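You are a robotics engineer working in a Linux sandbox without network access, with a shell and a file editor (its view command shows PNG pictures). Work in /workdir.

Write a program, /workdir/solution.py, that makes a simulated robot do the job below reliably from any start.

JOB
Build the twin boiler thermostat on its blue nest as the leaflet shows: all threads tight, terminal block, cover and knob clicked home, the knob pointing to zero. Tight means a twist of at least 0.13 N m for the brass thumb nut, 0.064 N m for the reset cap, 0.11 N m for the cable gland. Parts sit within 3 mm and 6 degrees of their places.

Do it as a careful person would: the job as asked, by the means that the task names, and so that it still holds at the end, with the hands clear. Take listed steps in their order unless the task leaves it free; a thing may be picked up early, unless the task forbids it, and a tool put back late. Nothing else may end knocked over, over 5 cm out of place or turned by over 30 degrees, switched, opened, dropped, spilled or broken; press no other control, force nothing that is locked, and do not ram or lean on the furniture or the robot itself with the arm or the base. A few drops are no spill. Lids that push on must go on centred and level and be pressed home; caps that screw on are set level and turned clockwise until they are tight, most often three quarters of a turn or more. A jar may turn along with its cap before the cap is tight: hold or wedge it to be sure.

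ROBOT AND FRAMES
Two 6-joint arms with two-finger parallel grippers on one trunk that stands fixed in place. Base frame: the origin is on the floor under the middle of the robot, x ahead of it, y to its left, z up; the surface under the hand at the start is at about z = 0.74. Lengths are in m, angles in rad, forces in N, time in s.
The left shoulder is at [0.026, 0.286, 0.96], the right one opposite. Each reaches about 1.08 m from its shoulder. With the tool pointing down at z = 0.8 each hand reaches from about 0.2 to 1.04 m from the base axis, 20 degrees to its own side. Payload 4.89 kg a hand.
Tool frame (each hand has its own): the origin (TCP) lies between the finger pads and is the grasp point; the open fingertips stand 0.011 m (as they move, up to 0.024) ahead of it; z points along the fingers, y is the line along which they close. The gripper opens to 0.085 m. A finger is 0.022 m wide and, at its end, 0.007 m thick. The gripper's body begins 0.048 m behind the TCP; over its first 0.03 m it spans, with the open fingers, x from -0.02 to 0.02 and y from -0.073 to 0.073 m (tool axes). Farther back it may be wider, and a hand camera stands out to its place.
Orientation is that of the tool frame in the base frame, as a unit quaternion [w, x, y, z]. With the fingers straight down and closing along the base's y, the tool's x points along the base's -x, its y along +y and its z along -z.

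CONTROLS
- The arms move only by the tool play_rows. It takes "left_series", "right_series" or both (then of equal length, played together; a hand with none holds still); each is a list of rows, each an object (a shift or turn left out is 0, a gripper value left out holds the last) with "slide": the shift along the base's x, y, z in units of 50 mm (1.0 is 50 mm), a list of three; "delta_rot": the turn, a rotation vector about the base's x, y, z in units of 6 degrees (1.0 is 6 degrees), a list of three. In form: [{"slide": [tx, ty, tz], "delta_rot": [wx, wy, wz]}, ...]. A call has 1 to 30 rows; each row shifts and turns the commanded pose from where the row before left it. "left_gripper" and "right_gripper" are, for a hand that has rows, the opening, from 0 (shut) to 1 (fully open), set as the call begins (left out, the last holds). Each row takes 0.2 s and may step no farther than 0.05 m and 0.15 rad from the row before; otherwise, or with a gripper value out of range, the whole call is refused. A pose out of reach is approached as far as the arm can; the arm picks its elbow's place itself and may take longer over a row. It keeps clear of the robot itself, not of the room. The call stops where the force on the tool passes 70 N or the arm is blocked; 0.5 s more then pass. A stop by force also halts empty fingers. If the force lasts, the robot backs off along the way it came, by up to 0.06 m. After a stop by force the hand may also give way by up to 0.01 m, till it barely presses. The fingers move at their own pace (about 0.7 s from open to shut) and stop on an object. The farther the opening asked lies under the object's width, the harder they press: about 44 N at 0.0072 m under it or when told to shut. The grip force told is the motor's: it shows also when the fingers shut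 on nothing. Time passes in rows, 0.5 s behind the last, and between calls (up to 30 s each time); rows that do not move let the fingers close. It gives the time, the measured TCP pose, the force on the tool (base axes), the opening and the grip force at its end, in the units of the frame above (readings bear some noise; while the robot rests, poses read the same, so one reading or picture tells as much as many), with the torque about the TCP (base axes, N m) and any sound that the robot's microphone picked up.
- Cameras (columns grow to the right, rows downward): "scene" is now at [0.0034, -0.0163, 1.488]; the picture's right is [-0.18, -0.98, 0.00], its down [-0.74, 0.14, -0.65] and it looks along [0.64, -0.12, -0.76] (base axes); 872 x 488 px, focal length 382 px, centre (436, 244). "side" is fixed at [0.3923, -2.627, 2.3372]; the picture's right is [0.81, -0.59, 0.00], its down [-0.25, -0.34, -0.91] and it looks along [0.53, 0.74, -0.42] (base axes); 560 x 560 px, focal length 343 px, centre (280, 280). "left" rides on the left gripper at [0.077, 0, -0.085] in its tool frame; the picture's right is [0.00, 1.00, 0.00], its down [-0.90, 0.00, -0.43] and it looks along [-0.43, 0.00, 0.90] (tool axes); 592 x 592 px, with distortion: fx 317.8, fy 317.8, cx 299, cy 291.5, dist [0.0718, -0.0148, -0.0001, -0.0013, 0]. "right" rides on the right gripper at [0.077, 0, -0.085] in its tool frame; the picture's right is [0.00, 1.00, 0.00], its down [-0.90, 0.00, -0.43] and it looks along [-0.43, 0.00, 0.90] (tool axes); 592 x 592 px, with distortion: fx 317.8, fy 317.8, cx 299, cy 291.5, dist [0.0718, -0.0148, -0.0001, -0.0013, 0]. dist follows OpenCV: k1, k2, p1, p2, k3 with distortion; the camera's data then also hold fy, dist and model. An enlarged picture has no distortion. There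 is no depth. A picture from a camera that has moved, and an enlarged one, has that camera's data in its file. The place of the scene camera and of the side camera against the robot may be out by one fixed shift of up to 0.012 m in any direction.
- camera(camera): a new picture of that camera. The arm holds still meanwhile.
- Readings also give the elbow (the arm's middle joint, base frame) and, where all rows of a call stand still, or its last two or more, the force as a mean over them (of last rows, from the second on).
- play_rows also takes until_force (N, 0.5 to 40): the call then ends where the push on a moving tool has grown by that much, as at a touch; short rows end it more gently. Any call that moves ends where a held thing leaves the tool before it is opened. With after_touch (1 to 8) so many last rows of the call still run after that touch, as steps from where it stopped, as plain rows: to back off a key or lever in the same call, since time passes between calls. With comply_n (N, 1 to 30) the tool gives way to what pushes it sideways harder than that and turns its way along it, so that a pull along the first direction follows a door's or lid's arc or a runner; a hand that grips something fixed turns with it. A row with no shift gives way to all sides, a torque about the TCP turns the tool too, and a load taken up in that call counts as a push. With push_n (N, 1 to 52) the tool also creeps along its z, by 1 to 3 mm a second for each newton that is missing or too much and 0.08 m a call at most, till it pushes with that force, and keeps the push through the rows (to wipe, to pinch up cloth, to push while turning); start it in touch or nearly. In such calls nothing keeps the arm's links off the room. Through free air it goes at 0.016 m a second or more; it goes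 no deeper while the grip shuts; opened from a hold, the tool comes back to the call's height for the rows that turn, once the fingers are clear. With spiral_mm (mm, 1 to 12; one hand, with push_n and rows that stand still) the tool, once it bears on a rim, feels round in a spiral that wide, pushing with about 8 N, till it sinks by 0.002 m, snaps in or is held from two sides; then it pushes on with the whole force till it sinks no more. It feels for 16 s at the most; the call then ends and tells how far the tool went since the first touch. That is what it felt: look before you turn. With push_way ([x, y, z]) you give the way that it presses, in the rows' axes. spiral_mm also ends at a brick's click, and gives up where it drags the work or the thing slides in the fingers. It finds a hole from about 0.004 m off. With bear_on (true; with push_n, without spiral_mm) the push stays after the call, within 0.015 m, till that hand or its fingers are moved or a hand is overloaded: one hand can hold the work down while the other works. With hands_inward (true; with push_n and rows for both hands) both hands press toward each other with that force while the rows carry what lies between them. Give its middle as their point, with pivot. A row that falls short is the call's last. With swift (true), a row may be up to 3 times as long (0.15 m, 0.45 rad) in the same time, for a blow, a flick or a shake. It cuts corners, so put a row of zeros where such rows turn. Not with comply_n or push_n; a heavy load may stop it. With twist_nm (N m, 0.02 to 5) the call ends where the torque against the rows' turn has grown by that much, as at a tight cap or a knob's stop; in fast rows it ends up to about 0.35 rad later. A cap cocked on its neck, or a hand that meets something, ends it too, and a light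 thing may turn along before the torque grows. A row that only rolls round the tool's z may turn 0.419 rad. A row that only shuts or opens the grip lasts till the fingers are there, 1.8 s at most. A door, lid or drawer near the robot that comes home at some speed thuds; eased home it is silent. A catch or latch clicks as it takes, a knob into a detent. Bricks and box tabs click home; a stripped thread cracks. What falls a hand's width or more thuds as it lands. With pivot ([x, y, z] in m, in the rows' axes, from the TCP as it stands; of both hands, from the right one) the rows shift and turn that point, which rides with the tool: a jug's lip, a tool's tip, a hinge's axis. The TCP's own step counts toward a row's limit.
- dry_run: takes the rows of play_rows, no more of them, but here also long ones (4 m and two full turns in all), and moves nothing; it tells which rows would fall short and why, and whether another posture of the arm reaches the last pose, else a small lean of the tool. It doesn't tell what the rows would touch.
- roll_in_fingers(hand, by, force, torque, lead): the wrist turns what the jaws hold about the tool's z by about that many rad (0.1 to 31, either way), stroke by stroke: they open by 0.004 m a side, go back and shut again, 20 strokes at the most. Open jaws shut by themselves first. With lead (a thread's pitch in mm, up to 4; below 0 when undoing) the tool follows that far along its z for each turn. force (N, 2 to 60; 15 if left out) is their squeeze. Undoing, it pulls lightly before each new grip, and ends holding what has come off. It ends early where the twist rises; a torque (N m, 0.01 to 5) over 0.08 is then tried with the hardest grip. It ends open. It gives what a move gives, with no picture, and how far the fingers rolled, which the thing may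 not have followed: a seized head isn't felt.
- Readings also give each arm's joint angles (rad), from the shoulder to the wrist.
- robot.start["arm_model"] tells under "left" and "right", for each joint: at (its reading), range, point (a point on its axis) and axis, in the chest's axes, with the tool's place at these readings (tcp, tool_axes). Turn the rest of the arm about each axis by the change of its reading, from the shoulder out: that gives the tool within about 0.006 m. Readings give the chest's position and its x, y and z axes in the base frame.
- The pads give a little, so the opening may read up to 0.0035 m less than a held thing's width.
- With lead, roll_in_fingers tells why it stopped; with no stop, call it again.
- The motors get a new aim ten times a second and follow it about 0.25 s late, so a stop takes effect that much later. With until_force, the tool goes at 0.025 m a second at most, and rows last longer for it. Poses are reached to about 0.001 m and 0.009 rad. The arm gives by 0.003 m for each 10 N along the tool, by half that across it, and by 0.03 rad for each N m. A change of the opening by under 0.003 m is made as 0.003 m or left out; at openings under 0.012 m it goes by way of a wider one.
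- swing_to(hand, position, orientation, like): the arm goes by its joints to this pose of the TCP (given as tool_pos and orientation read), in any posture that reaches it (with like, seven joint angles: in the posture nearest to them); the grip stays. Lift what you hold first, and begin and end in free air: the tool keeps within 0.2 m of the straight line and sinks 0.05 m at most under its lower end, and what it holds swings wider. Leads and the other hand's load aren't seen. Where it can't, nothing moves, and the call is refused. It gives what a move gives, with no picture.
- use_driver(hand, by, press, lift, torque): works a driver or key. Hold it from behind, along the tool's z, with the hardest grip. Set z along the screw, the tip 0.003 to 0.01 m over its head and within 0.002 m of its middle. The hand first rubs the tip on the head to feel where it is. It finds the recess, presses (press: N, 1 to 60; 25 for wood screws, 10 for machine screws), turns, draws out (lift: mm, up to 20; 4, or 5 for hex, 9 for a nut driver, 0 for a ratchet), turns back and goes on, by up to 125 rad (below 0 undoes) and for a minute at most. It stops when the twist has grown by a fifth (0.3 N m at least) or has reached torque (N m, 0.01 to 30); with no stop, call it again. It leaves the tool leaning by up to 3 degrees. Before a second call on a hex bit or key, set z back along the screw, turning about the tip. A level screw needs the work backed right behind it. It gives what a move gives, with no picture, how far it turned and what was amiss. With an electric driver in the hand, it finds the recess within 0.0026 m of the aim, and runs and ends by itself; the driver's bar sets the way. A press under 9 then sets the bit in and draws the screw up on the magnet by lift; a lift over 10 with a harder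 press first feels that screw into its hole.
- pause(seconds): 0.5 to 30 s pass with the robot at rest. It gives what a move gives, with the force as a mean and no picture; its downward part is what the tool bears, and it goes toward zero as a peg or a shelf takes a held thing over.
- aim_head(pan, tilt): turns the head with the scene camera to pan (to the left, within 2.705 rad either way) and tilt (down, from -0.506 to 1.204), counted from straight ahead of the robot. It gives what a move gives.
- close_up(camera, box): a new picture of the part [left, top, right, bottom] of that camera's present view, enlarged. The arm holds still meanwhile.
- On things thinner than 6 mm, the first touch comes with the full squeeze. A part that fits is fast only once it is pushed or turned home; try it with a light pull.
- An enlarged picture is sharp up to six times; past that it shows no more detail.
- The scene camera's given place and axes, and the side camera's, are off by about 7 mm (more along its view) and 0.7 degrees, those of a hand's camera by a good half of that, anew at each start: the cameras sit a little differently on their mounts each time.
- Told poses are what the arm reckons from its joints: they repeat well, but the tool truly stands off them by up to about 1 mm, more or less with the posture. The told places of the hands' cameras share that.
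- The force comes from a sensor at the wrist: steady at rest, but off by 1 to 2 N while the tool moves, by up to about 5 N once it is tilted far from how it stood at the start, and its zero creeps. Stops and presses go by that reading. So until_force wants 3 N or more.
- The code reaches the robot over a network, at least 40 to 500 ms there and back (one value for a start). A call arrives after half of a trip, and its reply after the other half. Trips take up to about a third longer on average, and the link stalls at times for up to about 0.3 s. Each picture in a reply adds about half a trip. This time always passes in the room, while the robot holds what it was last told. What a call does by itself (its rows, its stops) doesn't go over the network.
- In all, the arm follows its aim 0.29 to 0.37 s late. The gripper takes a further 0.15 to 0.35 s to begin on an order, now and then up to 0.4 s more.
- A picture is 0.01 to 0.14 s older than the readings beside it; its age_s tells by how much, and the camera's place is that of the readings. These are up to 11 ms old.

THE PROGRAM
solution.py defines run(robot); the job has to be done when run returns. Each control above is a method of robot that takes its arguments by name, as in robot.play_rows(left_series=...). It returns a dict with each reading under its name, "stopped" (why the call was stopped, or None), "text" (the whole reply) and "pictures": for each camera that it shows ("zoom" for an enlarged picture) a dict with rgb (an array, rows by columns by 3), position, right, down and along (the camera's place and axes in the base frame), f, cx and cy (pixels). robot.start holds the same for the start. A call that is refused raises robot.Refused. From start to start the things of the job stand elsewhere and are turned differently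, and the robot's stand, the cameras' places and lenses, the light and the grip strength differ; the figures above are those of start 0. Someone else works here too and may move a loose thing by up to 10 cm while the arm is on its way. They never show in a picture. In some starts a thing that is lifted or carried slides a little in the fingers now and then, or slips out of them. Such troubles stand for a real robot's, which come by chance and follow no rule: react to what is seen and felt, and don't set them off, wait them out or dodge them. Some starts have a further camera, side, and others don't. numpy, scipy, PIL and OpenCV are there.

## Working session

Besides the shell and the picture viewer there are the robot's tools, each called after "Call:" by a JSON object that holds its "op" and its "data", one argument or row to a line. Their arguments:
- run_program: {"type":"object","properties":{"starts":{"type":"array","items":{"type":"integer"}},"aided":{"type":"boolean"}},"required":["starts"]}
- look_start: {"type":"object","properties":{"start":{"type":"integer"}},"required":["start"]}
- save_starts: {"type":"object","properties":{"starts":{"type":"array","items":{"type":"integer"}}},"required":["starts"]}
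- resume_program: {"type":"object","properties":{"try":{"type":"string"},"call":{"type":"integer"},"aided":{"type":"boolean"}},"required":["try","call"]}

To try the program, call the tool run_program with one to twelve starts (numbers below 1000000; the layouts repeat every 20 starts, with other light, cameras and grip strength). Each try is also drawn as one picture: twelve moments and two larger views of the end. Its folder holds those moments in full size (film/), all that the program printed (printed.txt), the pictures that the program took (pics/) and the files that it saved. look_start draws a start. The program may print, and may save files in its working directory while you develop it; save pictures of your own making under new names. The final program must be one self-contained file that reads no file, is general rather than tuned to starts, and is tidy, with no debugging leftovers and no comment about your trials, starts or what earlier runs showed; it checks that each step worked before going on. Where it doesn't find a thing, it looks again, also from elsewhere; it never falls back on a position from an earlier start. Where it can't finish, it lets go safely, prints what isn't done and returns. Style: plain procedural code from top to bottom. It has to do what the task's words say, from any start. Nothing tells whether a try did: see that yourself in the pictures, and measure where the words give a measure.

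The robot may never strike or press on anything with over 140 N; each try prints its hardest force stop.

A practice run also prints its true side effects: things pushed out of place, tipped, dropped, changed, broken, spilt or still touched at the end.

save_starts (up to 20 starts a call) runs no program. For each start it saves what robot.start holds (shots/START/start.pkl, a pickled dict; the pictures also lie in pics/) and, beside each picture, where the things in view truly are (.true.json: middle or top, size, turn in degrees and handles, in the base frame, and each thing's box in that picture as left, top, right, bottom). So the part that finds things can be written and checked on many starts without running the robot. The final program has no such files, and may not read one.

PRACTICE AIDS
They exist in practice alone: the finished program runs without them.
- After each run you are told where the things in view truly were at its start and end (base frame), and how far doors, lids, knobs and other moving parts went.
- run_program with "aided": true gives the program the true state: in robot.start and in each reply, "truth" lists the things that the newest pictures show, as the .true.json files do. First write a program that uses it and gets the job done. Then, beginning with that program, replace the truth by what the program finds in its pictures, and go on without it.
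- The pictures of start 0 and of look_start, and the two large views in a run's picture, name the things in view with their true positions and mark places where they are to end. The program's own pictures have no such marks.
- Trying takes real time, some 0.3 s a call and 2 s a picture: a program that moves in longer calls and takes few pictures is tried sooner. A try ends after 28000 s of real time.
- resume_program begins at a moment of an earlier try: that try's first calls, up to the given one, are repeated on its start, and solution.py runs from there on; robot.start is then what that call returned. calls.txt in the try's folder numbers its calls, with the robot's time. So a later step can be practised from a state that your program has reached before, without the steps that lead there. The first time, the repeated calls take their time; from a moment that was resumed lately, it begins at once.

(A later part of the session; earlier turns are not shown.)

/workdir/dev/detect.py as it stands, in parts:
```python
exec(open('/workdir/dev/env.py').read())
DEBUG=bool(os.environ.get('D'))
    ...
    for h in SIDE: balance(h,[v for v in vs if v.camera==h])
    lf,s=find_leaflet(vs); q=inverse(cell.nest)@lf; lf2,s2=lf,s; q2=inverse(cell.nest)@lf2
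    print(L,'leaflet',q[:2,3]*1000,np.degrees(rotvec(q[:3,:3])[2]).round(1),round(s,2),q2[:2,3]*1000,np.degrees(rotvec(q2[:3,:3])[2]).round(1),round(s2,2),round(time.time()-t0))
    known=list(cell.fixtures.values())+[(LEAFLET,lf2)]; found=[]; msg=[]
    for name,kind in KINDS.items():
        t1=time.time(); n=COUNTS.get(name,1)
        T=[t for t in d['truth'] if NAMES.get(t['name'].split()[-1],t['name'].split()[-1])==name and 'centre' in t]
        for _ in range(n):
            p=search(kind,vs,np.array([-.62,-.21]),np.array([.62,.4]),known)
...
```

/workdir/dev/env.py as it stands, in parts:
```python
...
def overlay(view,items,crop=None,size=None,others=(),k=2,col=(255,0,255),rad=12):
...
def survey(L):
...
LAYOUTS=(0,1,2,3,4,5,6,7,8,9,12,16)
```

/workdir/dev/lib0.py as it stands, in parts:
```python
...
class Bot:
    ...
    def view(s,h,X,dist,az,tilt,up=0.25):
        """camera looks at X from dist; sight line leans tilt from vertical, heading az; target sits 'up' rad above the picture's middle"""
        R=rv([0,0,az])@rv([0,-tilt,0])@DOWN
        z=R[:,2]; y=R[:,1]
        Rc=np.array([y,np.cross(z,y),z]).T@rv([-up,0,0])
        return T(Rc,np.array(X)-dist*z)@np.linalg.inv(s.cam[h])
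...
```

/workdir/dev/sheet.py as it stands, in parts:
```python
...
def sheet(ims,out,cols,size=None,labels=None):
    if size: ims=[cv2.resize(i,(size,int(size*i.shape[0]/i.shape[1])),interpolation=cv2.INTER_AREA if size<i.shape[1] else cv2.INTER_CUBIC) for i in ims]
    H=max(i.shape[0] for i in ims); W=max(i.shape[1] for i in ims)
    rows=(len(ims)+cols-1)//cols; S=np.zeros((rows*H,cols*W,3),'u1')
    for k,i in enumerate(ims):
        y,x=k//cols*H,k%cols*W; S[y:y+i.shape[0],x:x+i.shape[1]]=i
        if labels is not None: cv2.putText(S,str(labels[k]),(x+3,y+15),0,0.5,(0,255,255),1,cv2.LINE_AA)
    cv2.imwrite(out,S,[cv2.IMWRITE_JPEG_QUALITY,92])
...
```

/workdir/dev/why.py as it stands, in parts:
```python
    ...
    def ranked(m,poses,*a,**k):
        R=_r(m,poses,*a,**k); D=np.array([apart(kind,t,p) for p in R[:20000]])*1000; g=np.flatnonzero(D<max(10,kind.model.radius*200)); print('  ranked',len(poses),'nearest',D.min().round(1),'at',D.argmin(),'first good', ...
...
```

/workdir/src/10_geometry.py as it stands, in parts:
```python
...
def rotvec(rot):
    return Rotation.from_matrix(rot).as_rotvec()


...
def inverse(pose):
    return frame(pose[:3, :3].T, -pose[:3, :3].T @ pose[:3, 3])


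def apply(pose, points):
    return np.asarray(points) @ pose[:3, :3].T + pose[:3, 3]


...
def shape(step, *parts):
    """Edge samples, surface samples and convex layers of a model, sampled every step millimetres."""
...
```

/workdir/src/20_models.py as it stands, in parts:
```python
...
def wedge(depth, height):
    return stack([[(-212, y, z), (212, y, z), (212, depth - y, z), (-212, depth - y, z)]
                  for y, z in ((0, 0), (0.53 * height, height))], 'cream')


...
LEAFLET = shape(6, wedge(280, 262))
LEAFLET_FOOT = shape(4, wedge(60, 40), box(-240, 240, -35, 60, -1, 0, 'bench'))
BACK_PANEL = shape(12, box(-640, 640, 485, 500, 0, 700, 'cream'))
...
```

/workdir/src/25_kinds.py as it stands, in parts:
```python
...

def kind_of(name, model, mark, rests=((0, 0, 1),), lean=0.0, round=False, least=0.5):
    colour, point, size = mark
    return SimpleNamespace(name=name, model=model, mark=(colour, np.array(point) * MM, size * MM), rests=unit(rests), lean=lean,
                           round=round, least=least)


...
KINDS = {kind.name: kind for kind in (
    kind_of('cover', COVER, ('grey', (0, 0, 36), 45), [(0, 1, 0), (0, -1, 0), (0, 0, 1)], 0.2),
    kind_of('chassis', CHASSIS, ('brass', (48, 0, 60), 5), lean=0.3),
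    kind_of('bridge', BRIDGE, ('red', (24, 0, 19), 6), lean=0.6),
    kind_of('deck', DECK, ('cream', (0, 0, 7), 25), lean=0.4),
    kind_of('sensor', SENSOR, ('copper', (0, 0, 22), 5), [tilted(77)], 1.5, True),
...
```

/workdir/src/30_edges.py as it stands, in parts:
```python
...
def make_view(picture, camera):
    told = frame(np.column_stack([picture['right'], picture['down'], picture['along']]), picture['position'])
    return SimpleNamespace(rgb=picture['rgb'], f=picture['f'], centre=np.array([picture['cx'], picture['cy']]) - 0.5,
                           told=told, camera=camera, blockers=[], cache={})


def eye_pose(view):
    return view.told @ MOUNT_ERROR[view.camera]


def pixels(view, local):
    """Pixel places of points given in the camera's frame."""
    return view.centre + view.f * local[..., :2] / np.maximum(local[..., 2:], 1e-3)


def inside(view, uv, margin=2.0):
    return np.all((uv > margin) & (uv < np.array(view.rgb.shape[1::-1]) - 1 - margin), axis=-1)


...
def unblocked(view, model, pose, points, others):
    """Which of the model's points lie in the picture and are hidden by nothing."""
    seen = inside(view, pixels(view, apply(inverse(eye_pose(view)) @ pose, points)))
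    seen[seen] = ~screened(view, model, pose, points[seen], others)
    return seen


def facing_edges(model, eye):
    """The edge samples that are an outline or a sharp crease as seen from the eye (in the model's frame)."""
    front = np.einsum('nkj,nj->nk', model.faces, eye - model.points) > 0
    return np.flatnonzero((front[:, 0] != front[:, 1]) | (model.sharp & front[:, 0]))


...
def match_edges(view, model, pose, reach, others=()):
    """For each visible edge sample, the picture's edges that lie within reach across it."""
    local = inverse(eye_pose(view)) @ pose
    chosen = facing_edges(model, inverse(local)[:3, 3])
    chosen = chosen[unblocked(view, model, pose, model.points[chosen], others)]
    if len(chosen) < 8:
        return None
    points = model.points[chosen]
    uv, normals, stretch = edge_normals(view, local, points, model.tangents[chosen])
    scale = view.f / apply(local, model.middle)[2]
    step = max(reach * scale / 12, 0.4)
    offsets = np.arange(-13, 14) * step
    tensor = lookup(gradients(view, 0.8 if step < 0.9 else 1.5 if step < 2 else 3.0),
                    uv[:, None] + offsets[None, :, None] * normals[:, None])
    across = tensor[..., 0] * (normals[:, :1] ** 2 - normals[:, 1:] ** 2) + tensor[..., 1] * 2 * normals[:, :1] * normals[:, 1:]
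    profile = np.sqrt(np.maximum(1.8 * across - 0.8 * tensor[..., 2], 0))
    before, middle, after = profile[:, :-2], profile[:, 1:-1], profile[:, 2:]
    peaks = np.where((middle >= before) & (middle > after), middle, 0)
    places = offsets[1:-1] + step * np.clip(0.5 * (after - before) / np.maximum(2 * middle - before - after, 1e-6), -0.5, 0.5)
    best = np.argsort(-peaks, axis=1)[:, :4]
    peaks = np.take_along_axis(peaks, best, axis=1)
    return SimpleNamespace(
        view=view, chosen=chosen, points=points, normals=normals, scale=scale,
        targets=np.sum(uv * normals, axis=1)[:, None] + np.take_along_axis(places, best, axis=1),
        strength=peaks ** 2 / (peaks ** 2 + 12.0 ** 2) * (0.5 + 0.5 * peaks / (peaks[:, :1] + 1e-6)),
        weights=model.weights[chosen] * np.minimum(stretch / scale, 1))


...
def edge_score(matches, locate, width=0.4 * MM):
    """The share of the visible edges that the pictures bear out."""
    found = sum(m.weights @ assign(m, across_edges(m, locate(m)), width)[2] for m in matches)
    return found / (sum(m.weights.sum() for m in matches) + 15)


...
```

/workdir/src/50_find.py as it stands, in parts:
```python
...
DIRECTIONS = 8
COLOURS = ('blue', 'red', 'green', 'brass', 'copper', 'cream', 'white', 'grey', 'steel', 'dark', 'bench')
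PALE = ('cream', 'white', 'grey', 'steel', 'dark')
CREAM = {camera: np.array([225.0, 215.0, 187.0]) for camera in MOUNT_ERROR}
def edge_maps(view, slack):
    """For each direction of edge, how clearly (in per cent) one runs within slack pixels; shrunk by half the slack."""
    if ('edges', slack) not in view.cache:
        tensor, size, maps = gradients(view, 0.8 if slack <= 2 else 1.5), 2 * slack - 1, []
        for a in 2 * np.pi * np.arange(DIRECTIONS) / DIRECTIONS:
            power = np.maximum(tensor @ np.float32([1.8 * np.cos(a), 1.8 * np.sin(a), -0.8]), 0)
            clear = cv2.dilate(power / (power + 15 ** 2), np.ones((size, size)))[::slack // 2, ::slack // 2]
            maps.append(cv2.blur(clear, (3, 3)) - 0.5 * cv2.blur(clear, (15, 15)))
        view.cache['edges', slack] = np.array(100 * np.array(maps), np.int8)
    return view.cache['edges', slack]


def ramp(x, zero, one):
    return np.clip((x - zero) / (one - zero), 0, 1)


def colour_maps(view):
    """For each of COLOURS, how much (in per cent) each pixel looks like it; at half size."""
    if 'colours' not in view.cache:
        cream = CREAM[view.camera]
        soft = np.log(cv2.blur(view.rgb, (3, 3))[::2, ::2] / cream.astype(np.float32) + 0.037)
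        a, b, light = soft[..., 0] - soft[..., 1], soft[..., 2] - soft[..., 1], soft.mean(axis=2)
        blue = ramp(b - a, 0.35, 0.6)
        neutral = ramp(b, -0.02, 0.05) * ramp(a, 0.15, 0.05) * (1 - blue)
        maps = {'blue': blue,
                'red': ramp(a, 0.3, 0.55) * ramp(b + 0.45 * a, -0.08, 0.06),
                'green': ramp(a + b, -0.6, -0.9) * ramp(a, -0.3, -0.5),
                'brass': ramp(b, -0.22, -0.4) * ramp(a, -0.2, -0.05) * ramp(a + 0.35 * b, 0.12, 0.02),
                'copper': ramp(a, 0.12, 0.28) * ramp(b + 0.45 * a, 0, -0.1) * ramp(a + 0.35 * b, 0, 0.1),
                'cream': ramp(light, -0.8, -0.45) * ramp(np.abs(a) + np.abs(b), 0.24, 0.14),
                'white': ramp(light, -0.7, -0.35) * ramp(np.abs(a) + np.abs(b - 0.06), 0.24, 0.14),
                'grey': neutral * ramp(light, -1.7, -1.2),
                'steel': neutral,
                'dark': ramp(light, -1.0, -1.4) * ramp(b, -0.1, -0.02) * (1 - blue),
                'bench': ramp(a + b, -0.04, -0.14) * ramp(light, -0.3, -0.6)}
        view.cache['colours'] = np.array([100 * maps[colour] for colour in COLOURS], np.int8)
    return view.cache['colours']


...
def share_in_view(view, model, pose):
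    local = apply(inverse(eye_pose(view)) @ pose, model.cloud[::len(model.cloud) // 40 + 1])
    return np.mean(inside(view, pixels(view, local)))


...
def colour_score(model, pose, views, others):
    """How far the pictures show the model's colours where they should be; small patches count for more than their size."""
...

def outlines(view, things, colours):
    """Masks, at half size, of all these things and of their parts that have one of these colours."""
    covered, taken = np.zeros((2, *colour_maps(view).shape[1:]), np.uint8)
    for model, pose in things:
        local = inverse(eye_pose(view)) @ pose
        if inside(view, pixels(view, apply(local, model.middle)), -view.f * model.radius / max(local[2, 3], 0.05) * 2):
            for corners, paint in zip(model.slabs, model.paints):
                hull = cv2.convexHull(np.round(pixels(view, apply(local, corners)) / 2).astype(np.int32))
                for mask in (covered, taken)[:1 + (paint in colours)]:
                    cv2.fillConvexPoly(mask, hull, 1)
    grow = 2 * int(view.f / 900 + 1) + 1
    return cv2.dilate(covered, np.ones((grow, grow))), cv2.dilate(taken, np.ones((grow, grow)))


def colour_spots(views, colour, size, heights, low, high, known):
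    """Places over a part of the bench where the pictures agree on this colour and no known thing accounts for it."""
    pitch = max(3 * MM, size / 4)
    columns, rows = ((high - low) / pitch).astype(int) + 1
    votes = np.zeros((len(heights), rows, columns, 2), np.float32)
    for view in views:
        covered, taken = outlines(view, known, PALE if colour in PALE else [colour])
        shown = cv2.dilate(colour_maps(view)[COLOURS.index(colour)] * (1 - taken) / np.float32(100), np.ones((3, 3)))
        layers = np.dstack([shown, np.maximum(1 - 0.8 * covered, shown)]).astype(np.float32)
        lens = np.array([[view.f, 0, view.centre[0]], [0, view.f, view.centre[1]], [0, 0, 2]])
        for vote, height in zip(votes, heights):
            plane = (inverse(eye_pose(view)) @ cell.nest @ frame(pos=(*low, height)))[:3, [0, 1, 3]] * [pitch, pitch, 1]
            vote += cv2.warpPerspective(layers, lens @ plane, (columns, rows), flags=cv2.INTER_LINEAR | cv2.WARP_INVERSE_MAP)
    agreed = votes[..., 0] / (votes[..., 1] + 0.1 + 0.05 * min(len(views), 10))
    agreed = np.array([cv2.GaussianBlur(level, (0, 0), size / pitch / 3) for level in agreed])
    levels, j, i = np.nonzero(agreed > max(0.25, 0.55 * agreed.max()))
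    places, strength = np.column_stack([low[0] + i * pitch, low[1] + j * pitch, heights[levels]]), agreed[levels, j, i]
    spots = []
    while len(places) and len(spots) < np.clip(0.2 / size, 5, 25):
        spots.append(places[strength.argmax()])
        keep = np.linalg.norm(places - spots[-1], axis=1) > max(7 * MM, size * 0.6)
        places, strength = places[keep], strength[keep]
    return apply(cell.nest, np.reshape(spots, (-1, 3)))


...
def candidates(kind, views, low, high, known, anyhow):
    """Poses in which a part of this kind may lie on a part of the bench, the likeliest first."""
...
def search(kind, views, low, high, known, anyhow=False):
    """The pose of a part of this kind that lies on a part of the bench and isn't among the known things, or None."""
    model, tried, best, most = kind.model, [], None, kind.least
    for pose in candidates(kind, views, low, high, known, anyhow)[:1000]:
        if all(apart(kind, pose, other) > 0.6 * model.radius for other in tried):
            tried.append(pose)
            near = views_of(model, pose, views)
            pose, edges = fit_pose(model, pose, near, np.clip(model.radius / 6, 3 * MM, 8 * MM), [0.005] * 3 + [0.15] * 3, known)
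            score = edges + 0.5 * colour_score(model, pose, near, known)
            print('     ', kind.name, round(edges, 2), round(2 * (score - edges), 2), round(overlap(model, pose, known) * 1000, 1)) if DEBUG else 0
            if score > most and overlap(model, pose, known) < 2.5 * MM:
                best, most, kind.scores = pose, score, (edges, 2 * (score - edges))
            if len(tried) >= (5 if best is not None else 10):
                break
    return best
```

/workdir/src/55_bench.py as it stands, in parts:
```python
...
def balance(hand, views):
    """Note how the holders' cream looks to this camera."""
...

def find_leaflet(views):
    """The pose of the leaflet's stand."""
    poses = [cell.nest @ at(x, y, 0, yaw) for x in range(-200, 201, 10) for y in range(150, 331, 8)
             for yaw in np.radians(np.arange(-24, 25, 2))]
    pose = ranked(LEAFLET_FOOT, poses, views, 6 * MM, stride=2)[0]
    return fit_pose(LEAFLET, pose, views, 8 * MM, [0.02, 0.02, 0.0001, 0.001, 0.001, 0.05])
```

```bash
cd /workdir; export OMP_NUM_THREADS=1 OPENBLAS_NUM_THREADS=1
python3 - <<'E'
s=open('/workdir/src/50_find.py').read()
s=s.replace("""    if ('edges', slack) not in view.cache:
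        tensor""","""    if view.whole is not None:
        lines = cv2.dilate(view.lines, np.ones((slack + 3, slack + 3)))[::slack // 2, ::slack // 2]
        return edge_maps(view.whole, slack) * (lines == 0)
    if ('edges', slack) not in view.cache:
        tensor""")
a=s.index('def outlines'); b=s.index('def colour_spots')
s=s[:a]+'''def unexplained(view, known):
    """The picture without the colours and edges that the known things account for."""
    colours = colour_maps(view)
    taken, lines = np.zeros(colours.shape, np.uint8), np.zeros(view.rgb.shape[:2], np.uint8)
    for model, pose in known + view.blockers:
        local = inverse(eye_pose(view)) @ pose
        middle = apply(local, model.middle)
        if not inside(view, pixels(view, middle), -2 * view.f * model.radius / max(middle[2], 0.05)):
            continue
        for corners, paint in zip(model.slabs, model.paints):
            hull = cv2.convexHull(np.round(pixels(view, apply(local, corners)) / 2).astype(np.int32))
            cv2.fillConvexPoly(taken[COLOURS.index(paint)], hull, 1)
        uv = pixels(view, apply(local, model.points[facing_edges(model, inverse(local)[:3, 3])]))
        columns, rows = np.round(uv[inside(view, uv)]).astype(int).T
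        lines[rows, columns] = 1
    pale, grow = [COLOURS.index(colour) for colour in PALE], 2 * int(view.f / 900 + 1) + 1
    taken[pale] = taken[pale].max(axis=0)
    taken = np.array([cv2.dilate(mask, np.ones((grow, grow))) for mask in taken])
    return SimpleNamespace(**{**vars(view), 'whole': view, 'lines': lines, 'covered': taken.max(axis=0),
                              'cache': {'colours': colours * (taken == 0)}})


'''+s[b:]
s=s.replace("def colour_spots(views, colour, size, heights, low, high, known):","def colour_spots(views, colour, size, heights, low, high):").replace(" and no known thing accounts for it.",".")
s=s.replace("""        covered, taken = outlines(view, known, PALE if colour in PALE else [colour])
""","").replace("colour_maps(view)[COLOURS.index(colour)] * (1 - taken) / np.float32(100)","colour_maps(view)[COLOURS.index(colour)] / np.float32(100)").replace("1 - 0.8 * covered","1 - 0.8 * view.covered")
s=s.replace("colour_spots(views, colour, size, heights, low, high, known)","colour_spots(views, colour, size, heights, low, high)")
a=s.index("    levels, j, i = np.nonzero(agreed"); b=s.index("    return apply(cell.nest, np.reshape")
s=s[:a]+'''    levels, j, i = np.nonzero(agreed > max(0.2, 0.4 * agreed.max()))
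    places, strength = np.column_stack([low[0] + i * pitch, low[1] + j * pitch, heights[levels]]), agreed[levels, j, i]
    spots = []
    while len(places) and len(spots) < np.clip(0.25 / size, 6, 24):
        spots.append(places[strength.argmax()])
        distance = np.linalg.norm(places - spots[-1], axis=1)
        keep = distance > max(6 * MM, size * 0.6)
        places, strength = places[keep], (strength * np.where(distance < 20 * MM + size, 0.88, 1))[keep]
'''+s[b:]
s=s.replace("""    model, tried, best, most = kind.model, [], None, kind.least
    for pose in candidates(kind, views, low, high, known, anyhow)[:1000]:""","""    model, tried, best, most = kind.model, [], None, 0
    for pose in candidates(kind, [unexplained(view, known) for view in views], low, high, known, anyhow)[:1000]:""")
s=s.replace("""            score = edges + 0.5 * colour_score(model, pose, near, known)
""","""            colours = colour_score(model, pose, near, known)
            score = (edges + 0.5 * colours) * (edges > 0.3) * (colours > 0.25)
""").replace("round(2 * (score - edges), 2)","round(colours, 2)").replace("(edges, 2 * (score - edges))","(edges, colours)").replace("< 2.5 * MM:\n                best","< 3.5 * MM:\n                best")
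open('/workdir/src/50_find.py','w').write(s)
s=open('/workdir/src/30_edges.py').read()
s=s.replace("blockers=[], cache={})","blockers=[], cache={}, whole=None)")
s=s.replace("    chosen = chosen[unblocked(view","    full = model.weights[chosen].sum()\n    chosen = chosen[unblocked(view").replace("view=view, chosen=chosen,","view=view, chosen=chosen, full=full,")
s=s.replace("return found / (sum(m.weights.sum() for m in matches) + 15)","return found / max(sum(m.weights.sum() for m in matches), 0.3 * matches[0].full)")
open('/workdir/src/30_edges.py','w').write(s)
s=open('/workdir/src/20_models.py').read()
s=s.replace("wedge(60, 40), box(-240, 240, -35, 60, -1, 0, 'bench')","wedge(150, 100), box(-240, 240, -25, 120, -1, 0, 'bench')")
open('/workdir/src/20_models.py','w').write(s)
s=open('/workdir/src/25_kinds.py').read()
lines=s.split('\n'); ks={l.split("'")[1]:l.replace("))}","),").rstrip() for l in lines if l.startswith('    kind_of(')}
a=s.index("    kind_of('cover'"); b=s.index('COUNTS')
body='\n'.join(ks[k] for k in 'terminal cap blade pin spring nut chassis bridge cover deck sensor gland knob bezel'.split())
s=s[:a]+body[:-1]+")}\n"+s[b:]
s=s.replace(", least=0.5","").replace(", least=least","")
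open('/workdir/src/25_kinds.py','w').write(s)
s=open('/workdir/dev/env.py').read()
s=s.replace("v.i=i","v.i=i; v.whole=None")
open('/workdir/dev/env.py','w').write(s)
s=open('/workdir/dev/detect.py').read()
s=s.replace("find_leaflet(vs)","find_leaflet(vs+d['views'][:1])").replace("q2[:2,3]*1000,np.degrees(rotvec(q2[:3,:3])[2]).round(1),round(s2,2),","")
s=s.replace("for name,kind in KINDS.items():","for name,kind in list(KINDS.items())*2:").replace("for _ in range(n):","for _ in range(n-sum(a==name for a,_ in found)):")
open('/workdir/dev/detect.py','w').write(s)
E
tail -20 src/25_kinds.py
(python3 dev/detect.py 0 1 2 3 4 5 > /tmp/o1 2>&1 &  python3 dev/detect.py 6 7 8 9 12 16 > /tmp/o2 2>&1; wait); cat /tmp/o1 /tmp/o2
```

```text
def tilted(degrees):
    return np.sin(np.radians(degrees)), 0, np.cos(np.radians(degrees))


KINDS = {kind.name: kind for kind in (
    kind_of('terminal', TERMINAL, ('blue', (0, 0, 8), 14)),
    kind_of('cap', CAP, ('red', (0, 0, 8), 16), round=True),
    kind_of('blade', BLADE, ('copper', (0, 0, 3), 14)),
    kind_of('pin', PIN, ('red', (0, 0, 16), 9), round=True),
    kind_of('spring', SPRING, ('green', (0, 0, 7), 8), round=True),
    kind_of('nut', NUT, ('brass', (0, 0, 5), 14), round=True),
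    kind_of('chassis', CHASSIS, ('brass', (48, 0, 60), 5), lean=0.3),
    kind_of('bridge', BRIDGE, ('red', (24, 0, 19), 6), lean=0.6),
    kind_of('cover', COVER, ('grey', (0, 0, 36), 45), [(0, 1, 0), (0, -1, 0), (0, 0, 1)], 0.2),
    kind_of('deck', DECK, ('cream', (0, 0, 7), 25), lean=0.4),
    kind_of('sensor', SENSOR, ('copper', (0, 0, 22), 5), [tilted(77)], 1.5, True),
    kind_of('gland', GLAND, ('white', (0, 0, 17), 18), [tilted(118)], 1.0, True),
    kind_of('knob', KNOB, ('dark', (0, 0, 10), 22)),
    kind_of('bezel', BEZEL, (None, (0, 0, 4), 10), round=True))}
COUNTS = {'deck': 2, 'sensor': 2, 'blade': 2, 'pin': 2, 'spring': 2, 'nut': 2}
0 leaflet [-21.69  252.169] 9.3 0.18 13
0 74 s: terminal 0.66/0.68; cap 0.81/0.97; blade 0.54/0.82; blade 0.49/0.77; (6s); pin 0.71/0.91; pin 0.70/0.90; spring 0.42/0.89; spring 0.43/0.87; nut 0.56/0.82; MISSING nut; chassis 0.49/0.90; (7s); bridge 0.49/0.78; (6s); cover 0.51/0.90; (5s); deck 0.71/0.63; deck 0.65/0.64; (6s); sensor 0.45/0.52; sensor 0.41/0.46; (7s); MISSING gland; knob 0.53/0.38; bezel 0.63/0.63; nut 0.51/0.59; MISSING gland
1 leaflet [ 80.539 245.734] 0.5 0.25 9
1 63 s: terminal 0.67/0.68; cap 0.62/0.95; blade 0.57/0.72; blade 0.52/0.80; (5s); pin 0.70/0.89; pin 0.64/0.87; spring 0.61/0.93; spring 0.55/0.83; nut 0.59/0.82; nut 0.51/0.79; chassis 0.47/0.90; (6s); bridge 0.52/0.80; (5s); cover 0.50/0.92 ERR6; deck 0.63/0.67; deck 0.74/0.67; (5s); sensor 0.45/0.59; MISSING sensor; (8s); gland 0.57/0.94; knob 0.55/0.47; bezel 0.68/0.73; MISSING sensor
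2 leaflet [ -0.313 249.117] 5.3 0.39 10
2 64 s: terminal 0.74/0.71; cap 0.81/0.96; blade 0.50/0.82; blade 0.55/0.68; (5s); pin 0.76/0.89; pin 0.73/0.86; spring 0.59/0.90; spring 0.51/0.90; nut 0.62/0.95; nut 0.67/0.69; chassis 0.47/0.90; (5s); bridge 0.55/0.87; (6s); cover 0.43/0.78 ERR23; deck 0.63/0.64; deck 0.63/0.62; (7s); sensor 0.43/0.55; sensor 0.44/0.50; (9s); gland 0.71/0.88; knob 0.64/0.37; bezel 0.75/0.60
3 leaflet [-52.93  263.585] -3.0 0.21 11
3 55 s: terminal 0.75/0.65; cap 0.75/0.72; blade 0.59/0.83; blade 0.53/0.82; (4s); pin 0.73/0.90; pin 0.74/0.81; spring 0.54/0.87; spring 0.52/0.86; nut 0.67/0.95; nut 0.64/0.96; chassis 0.49/0.85; (5s); bridge 0.48/0.80; (5s); cover 0.52/0.91; deck 0.64/0.58; deck 0.64/0.61; (4s); sensor 0.52/0.58; sensor 0.45/0.47; (6s); gland 0.67/0.92; knob 0.65/0.35; bezel 0.60/0.37
4 leaflet [ 44.901 270.577] 9.5 0.15 9
4 56 s: terminal 0.77/0.68; cap 0.82/0.96; blade 0.60/0.83; blade 0.58/0.77; (4s); pin 0.80/0.91; pin 0.79/0.92; spring 0.60/0.84; spring 0.57/0.84; nut 0.66/0.83; nut 0.61/0.77; chassis 0.54/0.91; (5s); bridge 0.54/0.89; (5s); cover 0.55/0.95; deck 0.78/0.70; deck 0.74/0.66; sensor 0.50/0.57; sensor 0.46/0.52; (8s); gland 0.65/0.91; knob 0.67/0.45; bezel 0.63/0.38
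5 leaflet [ 72.737 261.34 ] 13.9 0.22 10
5 62 s: terminal 0.77/0.67; cap 0.81/0.96; blade 0.50/0.82; blade 0.47/0.82; (5s); pin 0.82/0.94; pin 0.68/0.93; spring 0.61/0.90; spring 0.55/0.89; nut 0.66/0.93; nut 0.62/0.88; chassis 0.52/0.89; (7s); bridge 0.54/0.77; (6s); cover 0.55/0.86; deck 0.72/0.61; deck 0.69/0.63; sensor 0.51/0.60; sensor 0.50/0.50; (6s); MISSING gland; knob 0.61/0.47; bezel 0.65/0.51; MISSING gland
6 leaflet [-23.714 255.718] -8.1 0.33 12
6 72 s: terminal 0.66/0.67; cap 0.84/0.96; (4s); blade 0.49/0.82; blade 0.48/0.77; (7s); pin 0.69/0.89; pin 0.66/0.86; spring 0.50/0.90; spring 0.47/0.83; nut 0.62/0.94; nut 0.61/0.64; chassis 0.46/0.88; (6s); bridge 0.51/0.85; (8s); cover 0.48/0.91; (7s); deck 0.62/0.63; deck 0.60/0.62; (4s); sensor 0.45/0.53; sensor 0.41/0.57; (8s); gland 0.64/0.94; knob 0.61/0.47; bezel 0.56/0.51
7 leaflet [-110.281  262.497] -4.9 0.19 10
7 61 s: terminal 0.74/0.68; cap 0.84/0.95; blade 0.55/0.86; blade 0.50/0.84; (4s); pin 0.74/0.94; pin 0.70/0.91; spring 0.56/0.86; spring 0.50/0.94; nut 0.62/0.95; nut 0.58/0.89; chassis 0.49/0.88; (5s); bridge 0.49/0.81; (5s); cover 0.48/0.95; deck 0.68/0.72; deck 0.65/0.69; (5s); sensor 0.46/0.75; sensor 0.55/0.54; (8s); gland 0.63/0.92; knob 0.54/0.47; bezel 0.63/0.54
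8 leaflet [-154.427  317.712] -17.8 0.15 9
8 62 s: terminal 0.76/0.70; cap 0.83/0.95; blade 0.55/0.75; blade 0.60/0.58; (4s); pin 0.79/0.90; pin 0.79/0.90; spring 0.60/0.89; spring 0.55/0.85; nut 0.67/0.95; nut 0.67/0.69; chassis 0.53/0.89; (5s); bridge 0.59/0.87; (6s); cover 0.42/0.94; (4s); deck 0.74/0.69; deck 0.68/0.63; (6s); sensor 0.48/0.57; sensor 0.32/0.39; (8s); gland 0.69/0.91; knob 0.69/0.58; bezel 0.74/0.60
9 leaflet [  8.764 255.005] 1.3 0.35 10
9 58 s: terminal 0.67/0.69; cap 0.75/0.96; blade 0.58/0.84; blade 0.56/0.73; (7s); pin 0.72/0.90; pin 0.66/0.78; spring 0.49/0.88; spring 0.50/0.85; nut 0.64/0.95; nut 0.60/0.78; chassis 0.52/0.88; (5s); bridge 0.54/0.82; (5s); cover 0.48/0.92; deck 0.65/0.66; deck 0.63/0.68; (5s); sensor 0.50/0.77; sensor 0.44/0.55; (5s); gland 0.67/0.90; knob 0.57/0.50; bezel 0.61/0.27
12 leaflet [-65.918 265.364] 5.6 0.23 7
12 42 s: terminal 0.68/0.65; cap 0.78/0.96; blade 0.52/0.79; blade 0.50/0.77; pin 0.67/0.91; pin 0.63/0.89; spring 0.51/0.89; spring 0.46/0.83; nut 0.60/0.94; nut 0.52/0.93; chassis 0.37/0.89; (4s); bridge 0.56/0.81; (4s); cover 0.41/0.92; deck 0.59/0.67; deck 0.65/0.62; (5s); sensor 0.44/0.58; sensor 0.57/0.31 ERR5; (4s); gland 0.59/0.94; knob 0.53/0.51; bezel 0.59/0.34
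16 leaflet [ 56.373 267.736] 5.8 0.27 9
16 61 s: terminal 0.57/0.59; cap 0.83/0.96; blade 0.49/0.80; blade 0.43/0.61; pin 0.78/0.91; pin 0.71/0.89; spring 0.59/0.93; spring 0.48/0.88; nut 0.64/0.95; nut 0.64/0.91; chassis 0.50/0.88; (6s); bridge 0.58/0.88; (6s); cover 0.51/0.91; deck 0.71/0.64; deck 0.70/0.62; (5s); sensor 0.55/0.55; sensor 0.52/0.56; (8s); gland 0.66/0.92; knob 0.62/0.56; bezel 0.62/0.26
```

```bash
cd /workdir; export OMP_NUM_THREADS=1 OPENBLAS_NUM_THREADS=1
python3 - <<'E'
s=open('/workdir/src/50_find.py').read()
s=s.replace("'dark', 'bench')","'dark', 'bench', 'paper')").replace("""ramp(light, -0.3, -0.6)}""","""ramp(light, -0.3, -0.6),
                'paper': ramp(a + b, -0.14, -0.04) * ramp(light, -1.3, -0.8)}""")
s=s.replace("PALE = ('cream', 'white', 'grey', 'steel', 'dark')","PALE = ('cream', 'white', 'grey', 'steel', 'dark', 'paper')")
open('/workdir/src/50_find.py','w').write(s)
s=open('/workdir/src/20_models.py').read()
s=s.replace("height))], 'cream')","height))], 'paper')").replace("wedge(150, 100), box(-240, 240, -25, 120, -1, 0, 'bench')","wedge(40, 25), box(-240, 240, -25, 30, -1, 0, 'bench')")
open('/workdir/src/20_models.py','w').write(s)
s=open('/workdir/src/55_bench.py').read()
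a=s.index('def find_leaflet')
s=s[:a]+'''def find_leaflet(views):
    """The pose of the leaflet's stand."""
    pose = cell.nest @ at(0, 245)
    for x, y, yaw in ((20, 8, 2.5), (4, 2, 0.5)):
        poses = [pose @ at(i * x, j * y, 0, np.radians(k * yaw)) for i in range(-10, 11) for j in range(-8, 9) for k in range(-8, 9)]
        pose = ranked(LEAFLET_FOOT, poses, views, y * MM, stride=2)[0]
    return pose
'''
open('/workdir/src/55_bench.py','w').write(s)
s=open('/workdir/dev/detect.py').read()
s=s.replace("lf,s=find_leaflet(vs+d['views'][:1])","lf=find_leaflet(vs+d['views'][:1]); s=0")
open('/workdir/dev/detect.py','w').write(s)
E
cat > /tmp/a.py <<'E'
exec(open('/workdir/dev/env.py').read())
ims=[]
for L in LAYOUTS:
    d=survey(L); vs=d['vs']; t=time.time()
    for h in SIDE: balance(h,[v for v in vs if v.camera==h])
    lf=find_leaflet(vs+d['views'][:1]); q=inverse(cell.nest)@lf; print(L,q[:2,3]*1000,np.degrees(rotvec(q[:3,:3])[2]).round(1),round(time.time()-t))
    ims.append(overlay(d['views'][0],[(LEAFLET,lf)],1.5,240))
    ims+=[overlay(v,[(LEAFLET,lf)],None,240,rad=14) for v in sorted(d['vs'],key=lambda v:-share_in_view(v,LEAFLET,lf))[:1]]
sheet(ims,'/workdir/view/s.jpg',8)
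E
(python3 /tmp/a.py > /tmp/o1 2>&1 &  python3 dev/why.py 0:gland 5:gland 2:cover 1:sensor 8:sensor 12:sensor 16:terminal > /tmp/o2 2>&1; wait); cat /tmp/o1 /tmp/o2
```

```text
0 [  9.669 239.536] 10.0 10
1 [ 91.431 237.977] -1.0 6
2 [  5.031 233.394] 6.5 7
3 [-56. 245.] -3.0 7
4 [ 26.327 254.404] 10.5 8
5 [ 63.623 247.477] 14.5 7
6 [-21.042 239.091] -6.5 7
7 [-88.516 241.36 ] -5.0 6
8 [ 20.24  254.442] -11.0 7
9 [  5.107 247.651] 1.0 7
12 [  1.318 254.804] 4.5 5
16 [ 33.251 246.356] 5.0 6
0:gland true [ -98.912 -671.463 -724.872] up [0. 0. 1.] overlap 739.8352947659159
  spots 14 [1241. 1039. 1226. 1158. 1167. 1178. 1246. 1151. 1210. 1186. 1199. 1149. 1041. 1250.]
  ranked 3780 nearest 1041.0 at 1449 first good [] top [219.302 281.246  16.387]
  ranked 333 nearest 1039.0 at 68 first good [] top [277.282 -38.288  12.762]
      gland 0.18 0.79 4.6
      gland 0.23 0.74 6.2
      gland 0.13 0.87 4.7
      gland 0.16 0.77 5.6
      gland 0.2 0.77 3.6
      gland 0.17 0.7 3.6
      gland 0.13 0.88 0.4
      gland 0.13 0.87 -0.9
      gland 0.09 0.88 3.3
      gland 0.1 0.9 -1.0
5:gland true [  49.946 -620.277 -725.487] up [0. 0. 1.] overlap 740.1575451880586
  spots 14 [1113.  967.  871. 1149. 1171. 1136. 1129.  843. 1123.  853.  843. 1114.  892.  844.]
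  ranked 3780 nearest 851.4 at 1475 first good [] top [  81.259 -199.335   16.111]
  ranked 333 nearest 851.4 at 301 first good [] top [ 181.901 -202.181   13.804]
      gland 0.09 0.38 -1.0
      gland 0.09 0.39 6.5
      gland 0.08 0.4 2.0
      gland 0.12 0.33 5.0
      gland 0.11 0.35 5.8
      gland 0.06 0.35 -1.0
      gland 0.12 0.34 3.2
      gland 0.06 0.48 2.1
      gland 0.09 0.32 4.7
      gland 0.11 0.38 8.7
2:cover true [356.199  73.249  28.464] up [-0.003  1.    -0.003] overlap 0.8516985548020495
  spots 6 [37. 35. 51. 40. 56. 67.]
  ranked 2968 nearest 35.4 at 45 first good [] top [361.211  37.941  28.99 ]
  ranked 170 nearest 24.5 at 15 first good [] top [361.213  52.941  28.991]
      cover 0.43 0.78 0.6
      cover 0.33 0.76 2.2
      cover 0.39 0.75 0.4
      cover 0.33 0.76 2.3
      cover 0.31 0.82 2.1
1:sensor true [-332.424  232.856   11.016] up [-0.979 -0.004  0.202] overlap 1.0346290058336205
  spots 24 [  11.   15.   17.  262.   15.  558.   16.  272.   30.   21.  473.  599.  158.  271. 1034. 1011.   31.   10.  431.  163.  564.  267. 1041. 1014.]
  ranked 7172 nearest 10.1 at 3 first good [] top [-342.569  225.008   22.059]
  ranked 925 nearest 8.4 at 3 first good [ 3 26 33] top [-341.17   226.512   16.813]
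      sensor 0.26 0.43 -1.0
      sensor 0.2 0.47 8.2
      sensor 0.18 0.31 -0.4
      sensor 0.26 0.39 -1.0
      sensor 0.16 0.13 -1.0
      sensor 0.14 0.31 3.1
      sensor 0.15 0.18 3.8
      sensor 0.23 0.32 5.7
      sensor 0.11 0.08 -1.0
      sensor 0.11 0.25 0.1
8:sensor true [-137.21   -17.154   14.363] up [-0.993  0.071  0.093] overlap 0.8831814280508832
  spots 24 [ 10.  17.  18. 304.  15. 451. 130.  11.  31. 751. 164. 726. 135. 714. 310. 145. 503.  41. 756. 719. 708. 446.  14. 156.]
  ranked 6952 nearest 10.2 at 1 first good [] top [-145.182  -21.472   17.955]
  ranked 925 nearest 6.8 at 0 first good [0 1 5] top [-143.035  -19.135   14.067]
      sensor 0.32 0.39 2.9
      sensor 0.0 0.0 -0.1
      sensor 0.0 0.0 -1.0
      sensor 0.13 0.24 0.9
      sensor 0.14 0.14 4.0
12:sensor true [-412.579  247.95    11.599] up [-0.98  -0.033  0.197] overlap 0.5843416310779004
  spots 24 [ 702.  449.   12.   32.   61.   14.   89. 1077. 1053.   44.   32.   60.   19.   90. 1009. 1056.   16.  187. 1083.   68.  499.   15.   65.   38.]
  ranked 6556 nearest 12.1 at 141 first good [] top [-400.255  234.528   28.683]
  ranked 925 nearest 10.1 at 131 first good [] top [-404.529  232.92    26.899]
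      sensor 0.46 0.3 1.3
      sensor 0.37 0.25 -1.0
      sensor 0.57 0.31 -1.0
      sensor 0.27 0.26 1.7
      sensor 0.47 0.27 -1.0
16:terminal true [283.898 162.886   7.91 ] up [-0.005  0.003  1.   ] overlap 0.2824855089149647
  spots 18 [  9.  16. 188.  11. 222. 194.   5. 165. 195. 200.  14. 231. 164.   7. 145. 235. 200. 169.]
  ranked 400 nearest 5.3 at 5 first good [2 3 4] top [286.5   167.999   8.143]
  ranked 333 nearest 1.7 at 0 first good [0 1 3] top [283.697 163.798   8.801]
      terminal 0.57 0.59 -0.2
      terminal 0.57 0.59 -0.2
      terminal 0.4 0.53 -0.2
      terminal 0.18 0.42 0.2
      terminal 0.2 0.42 1.1
```

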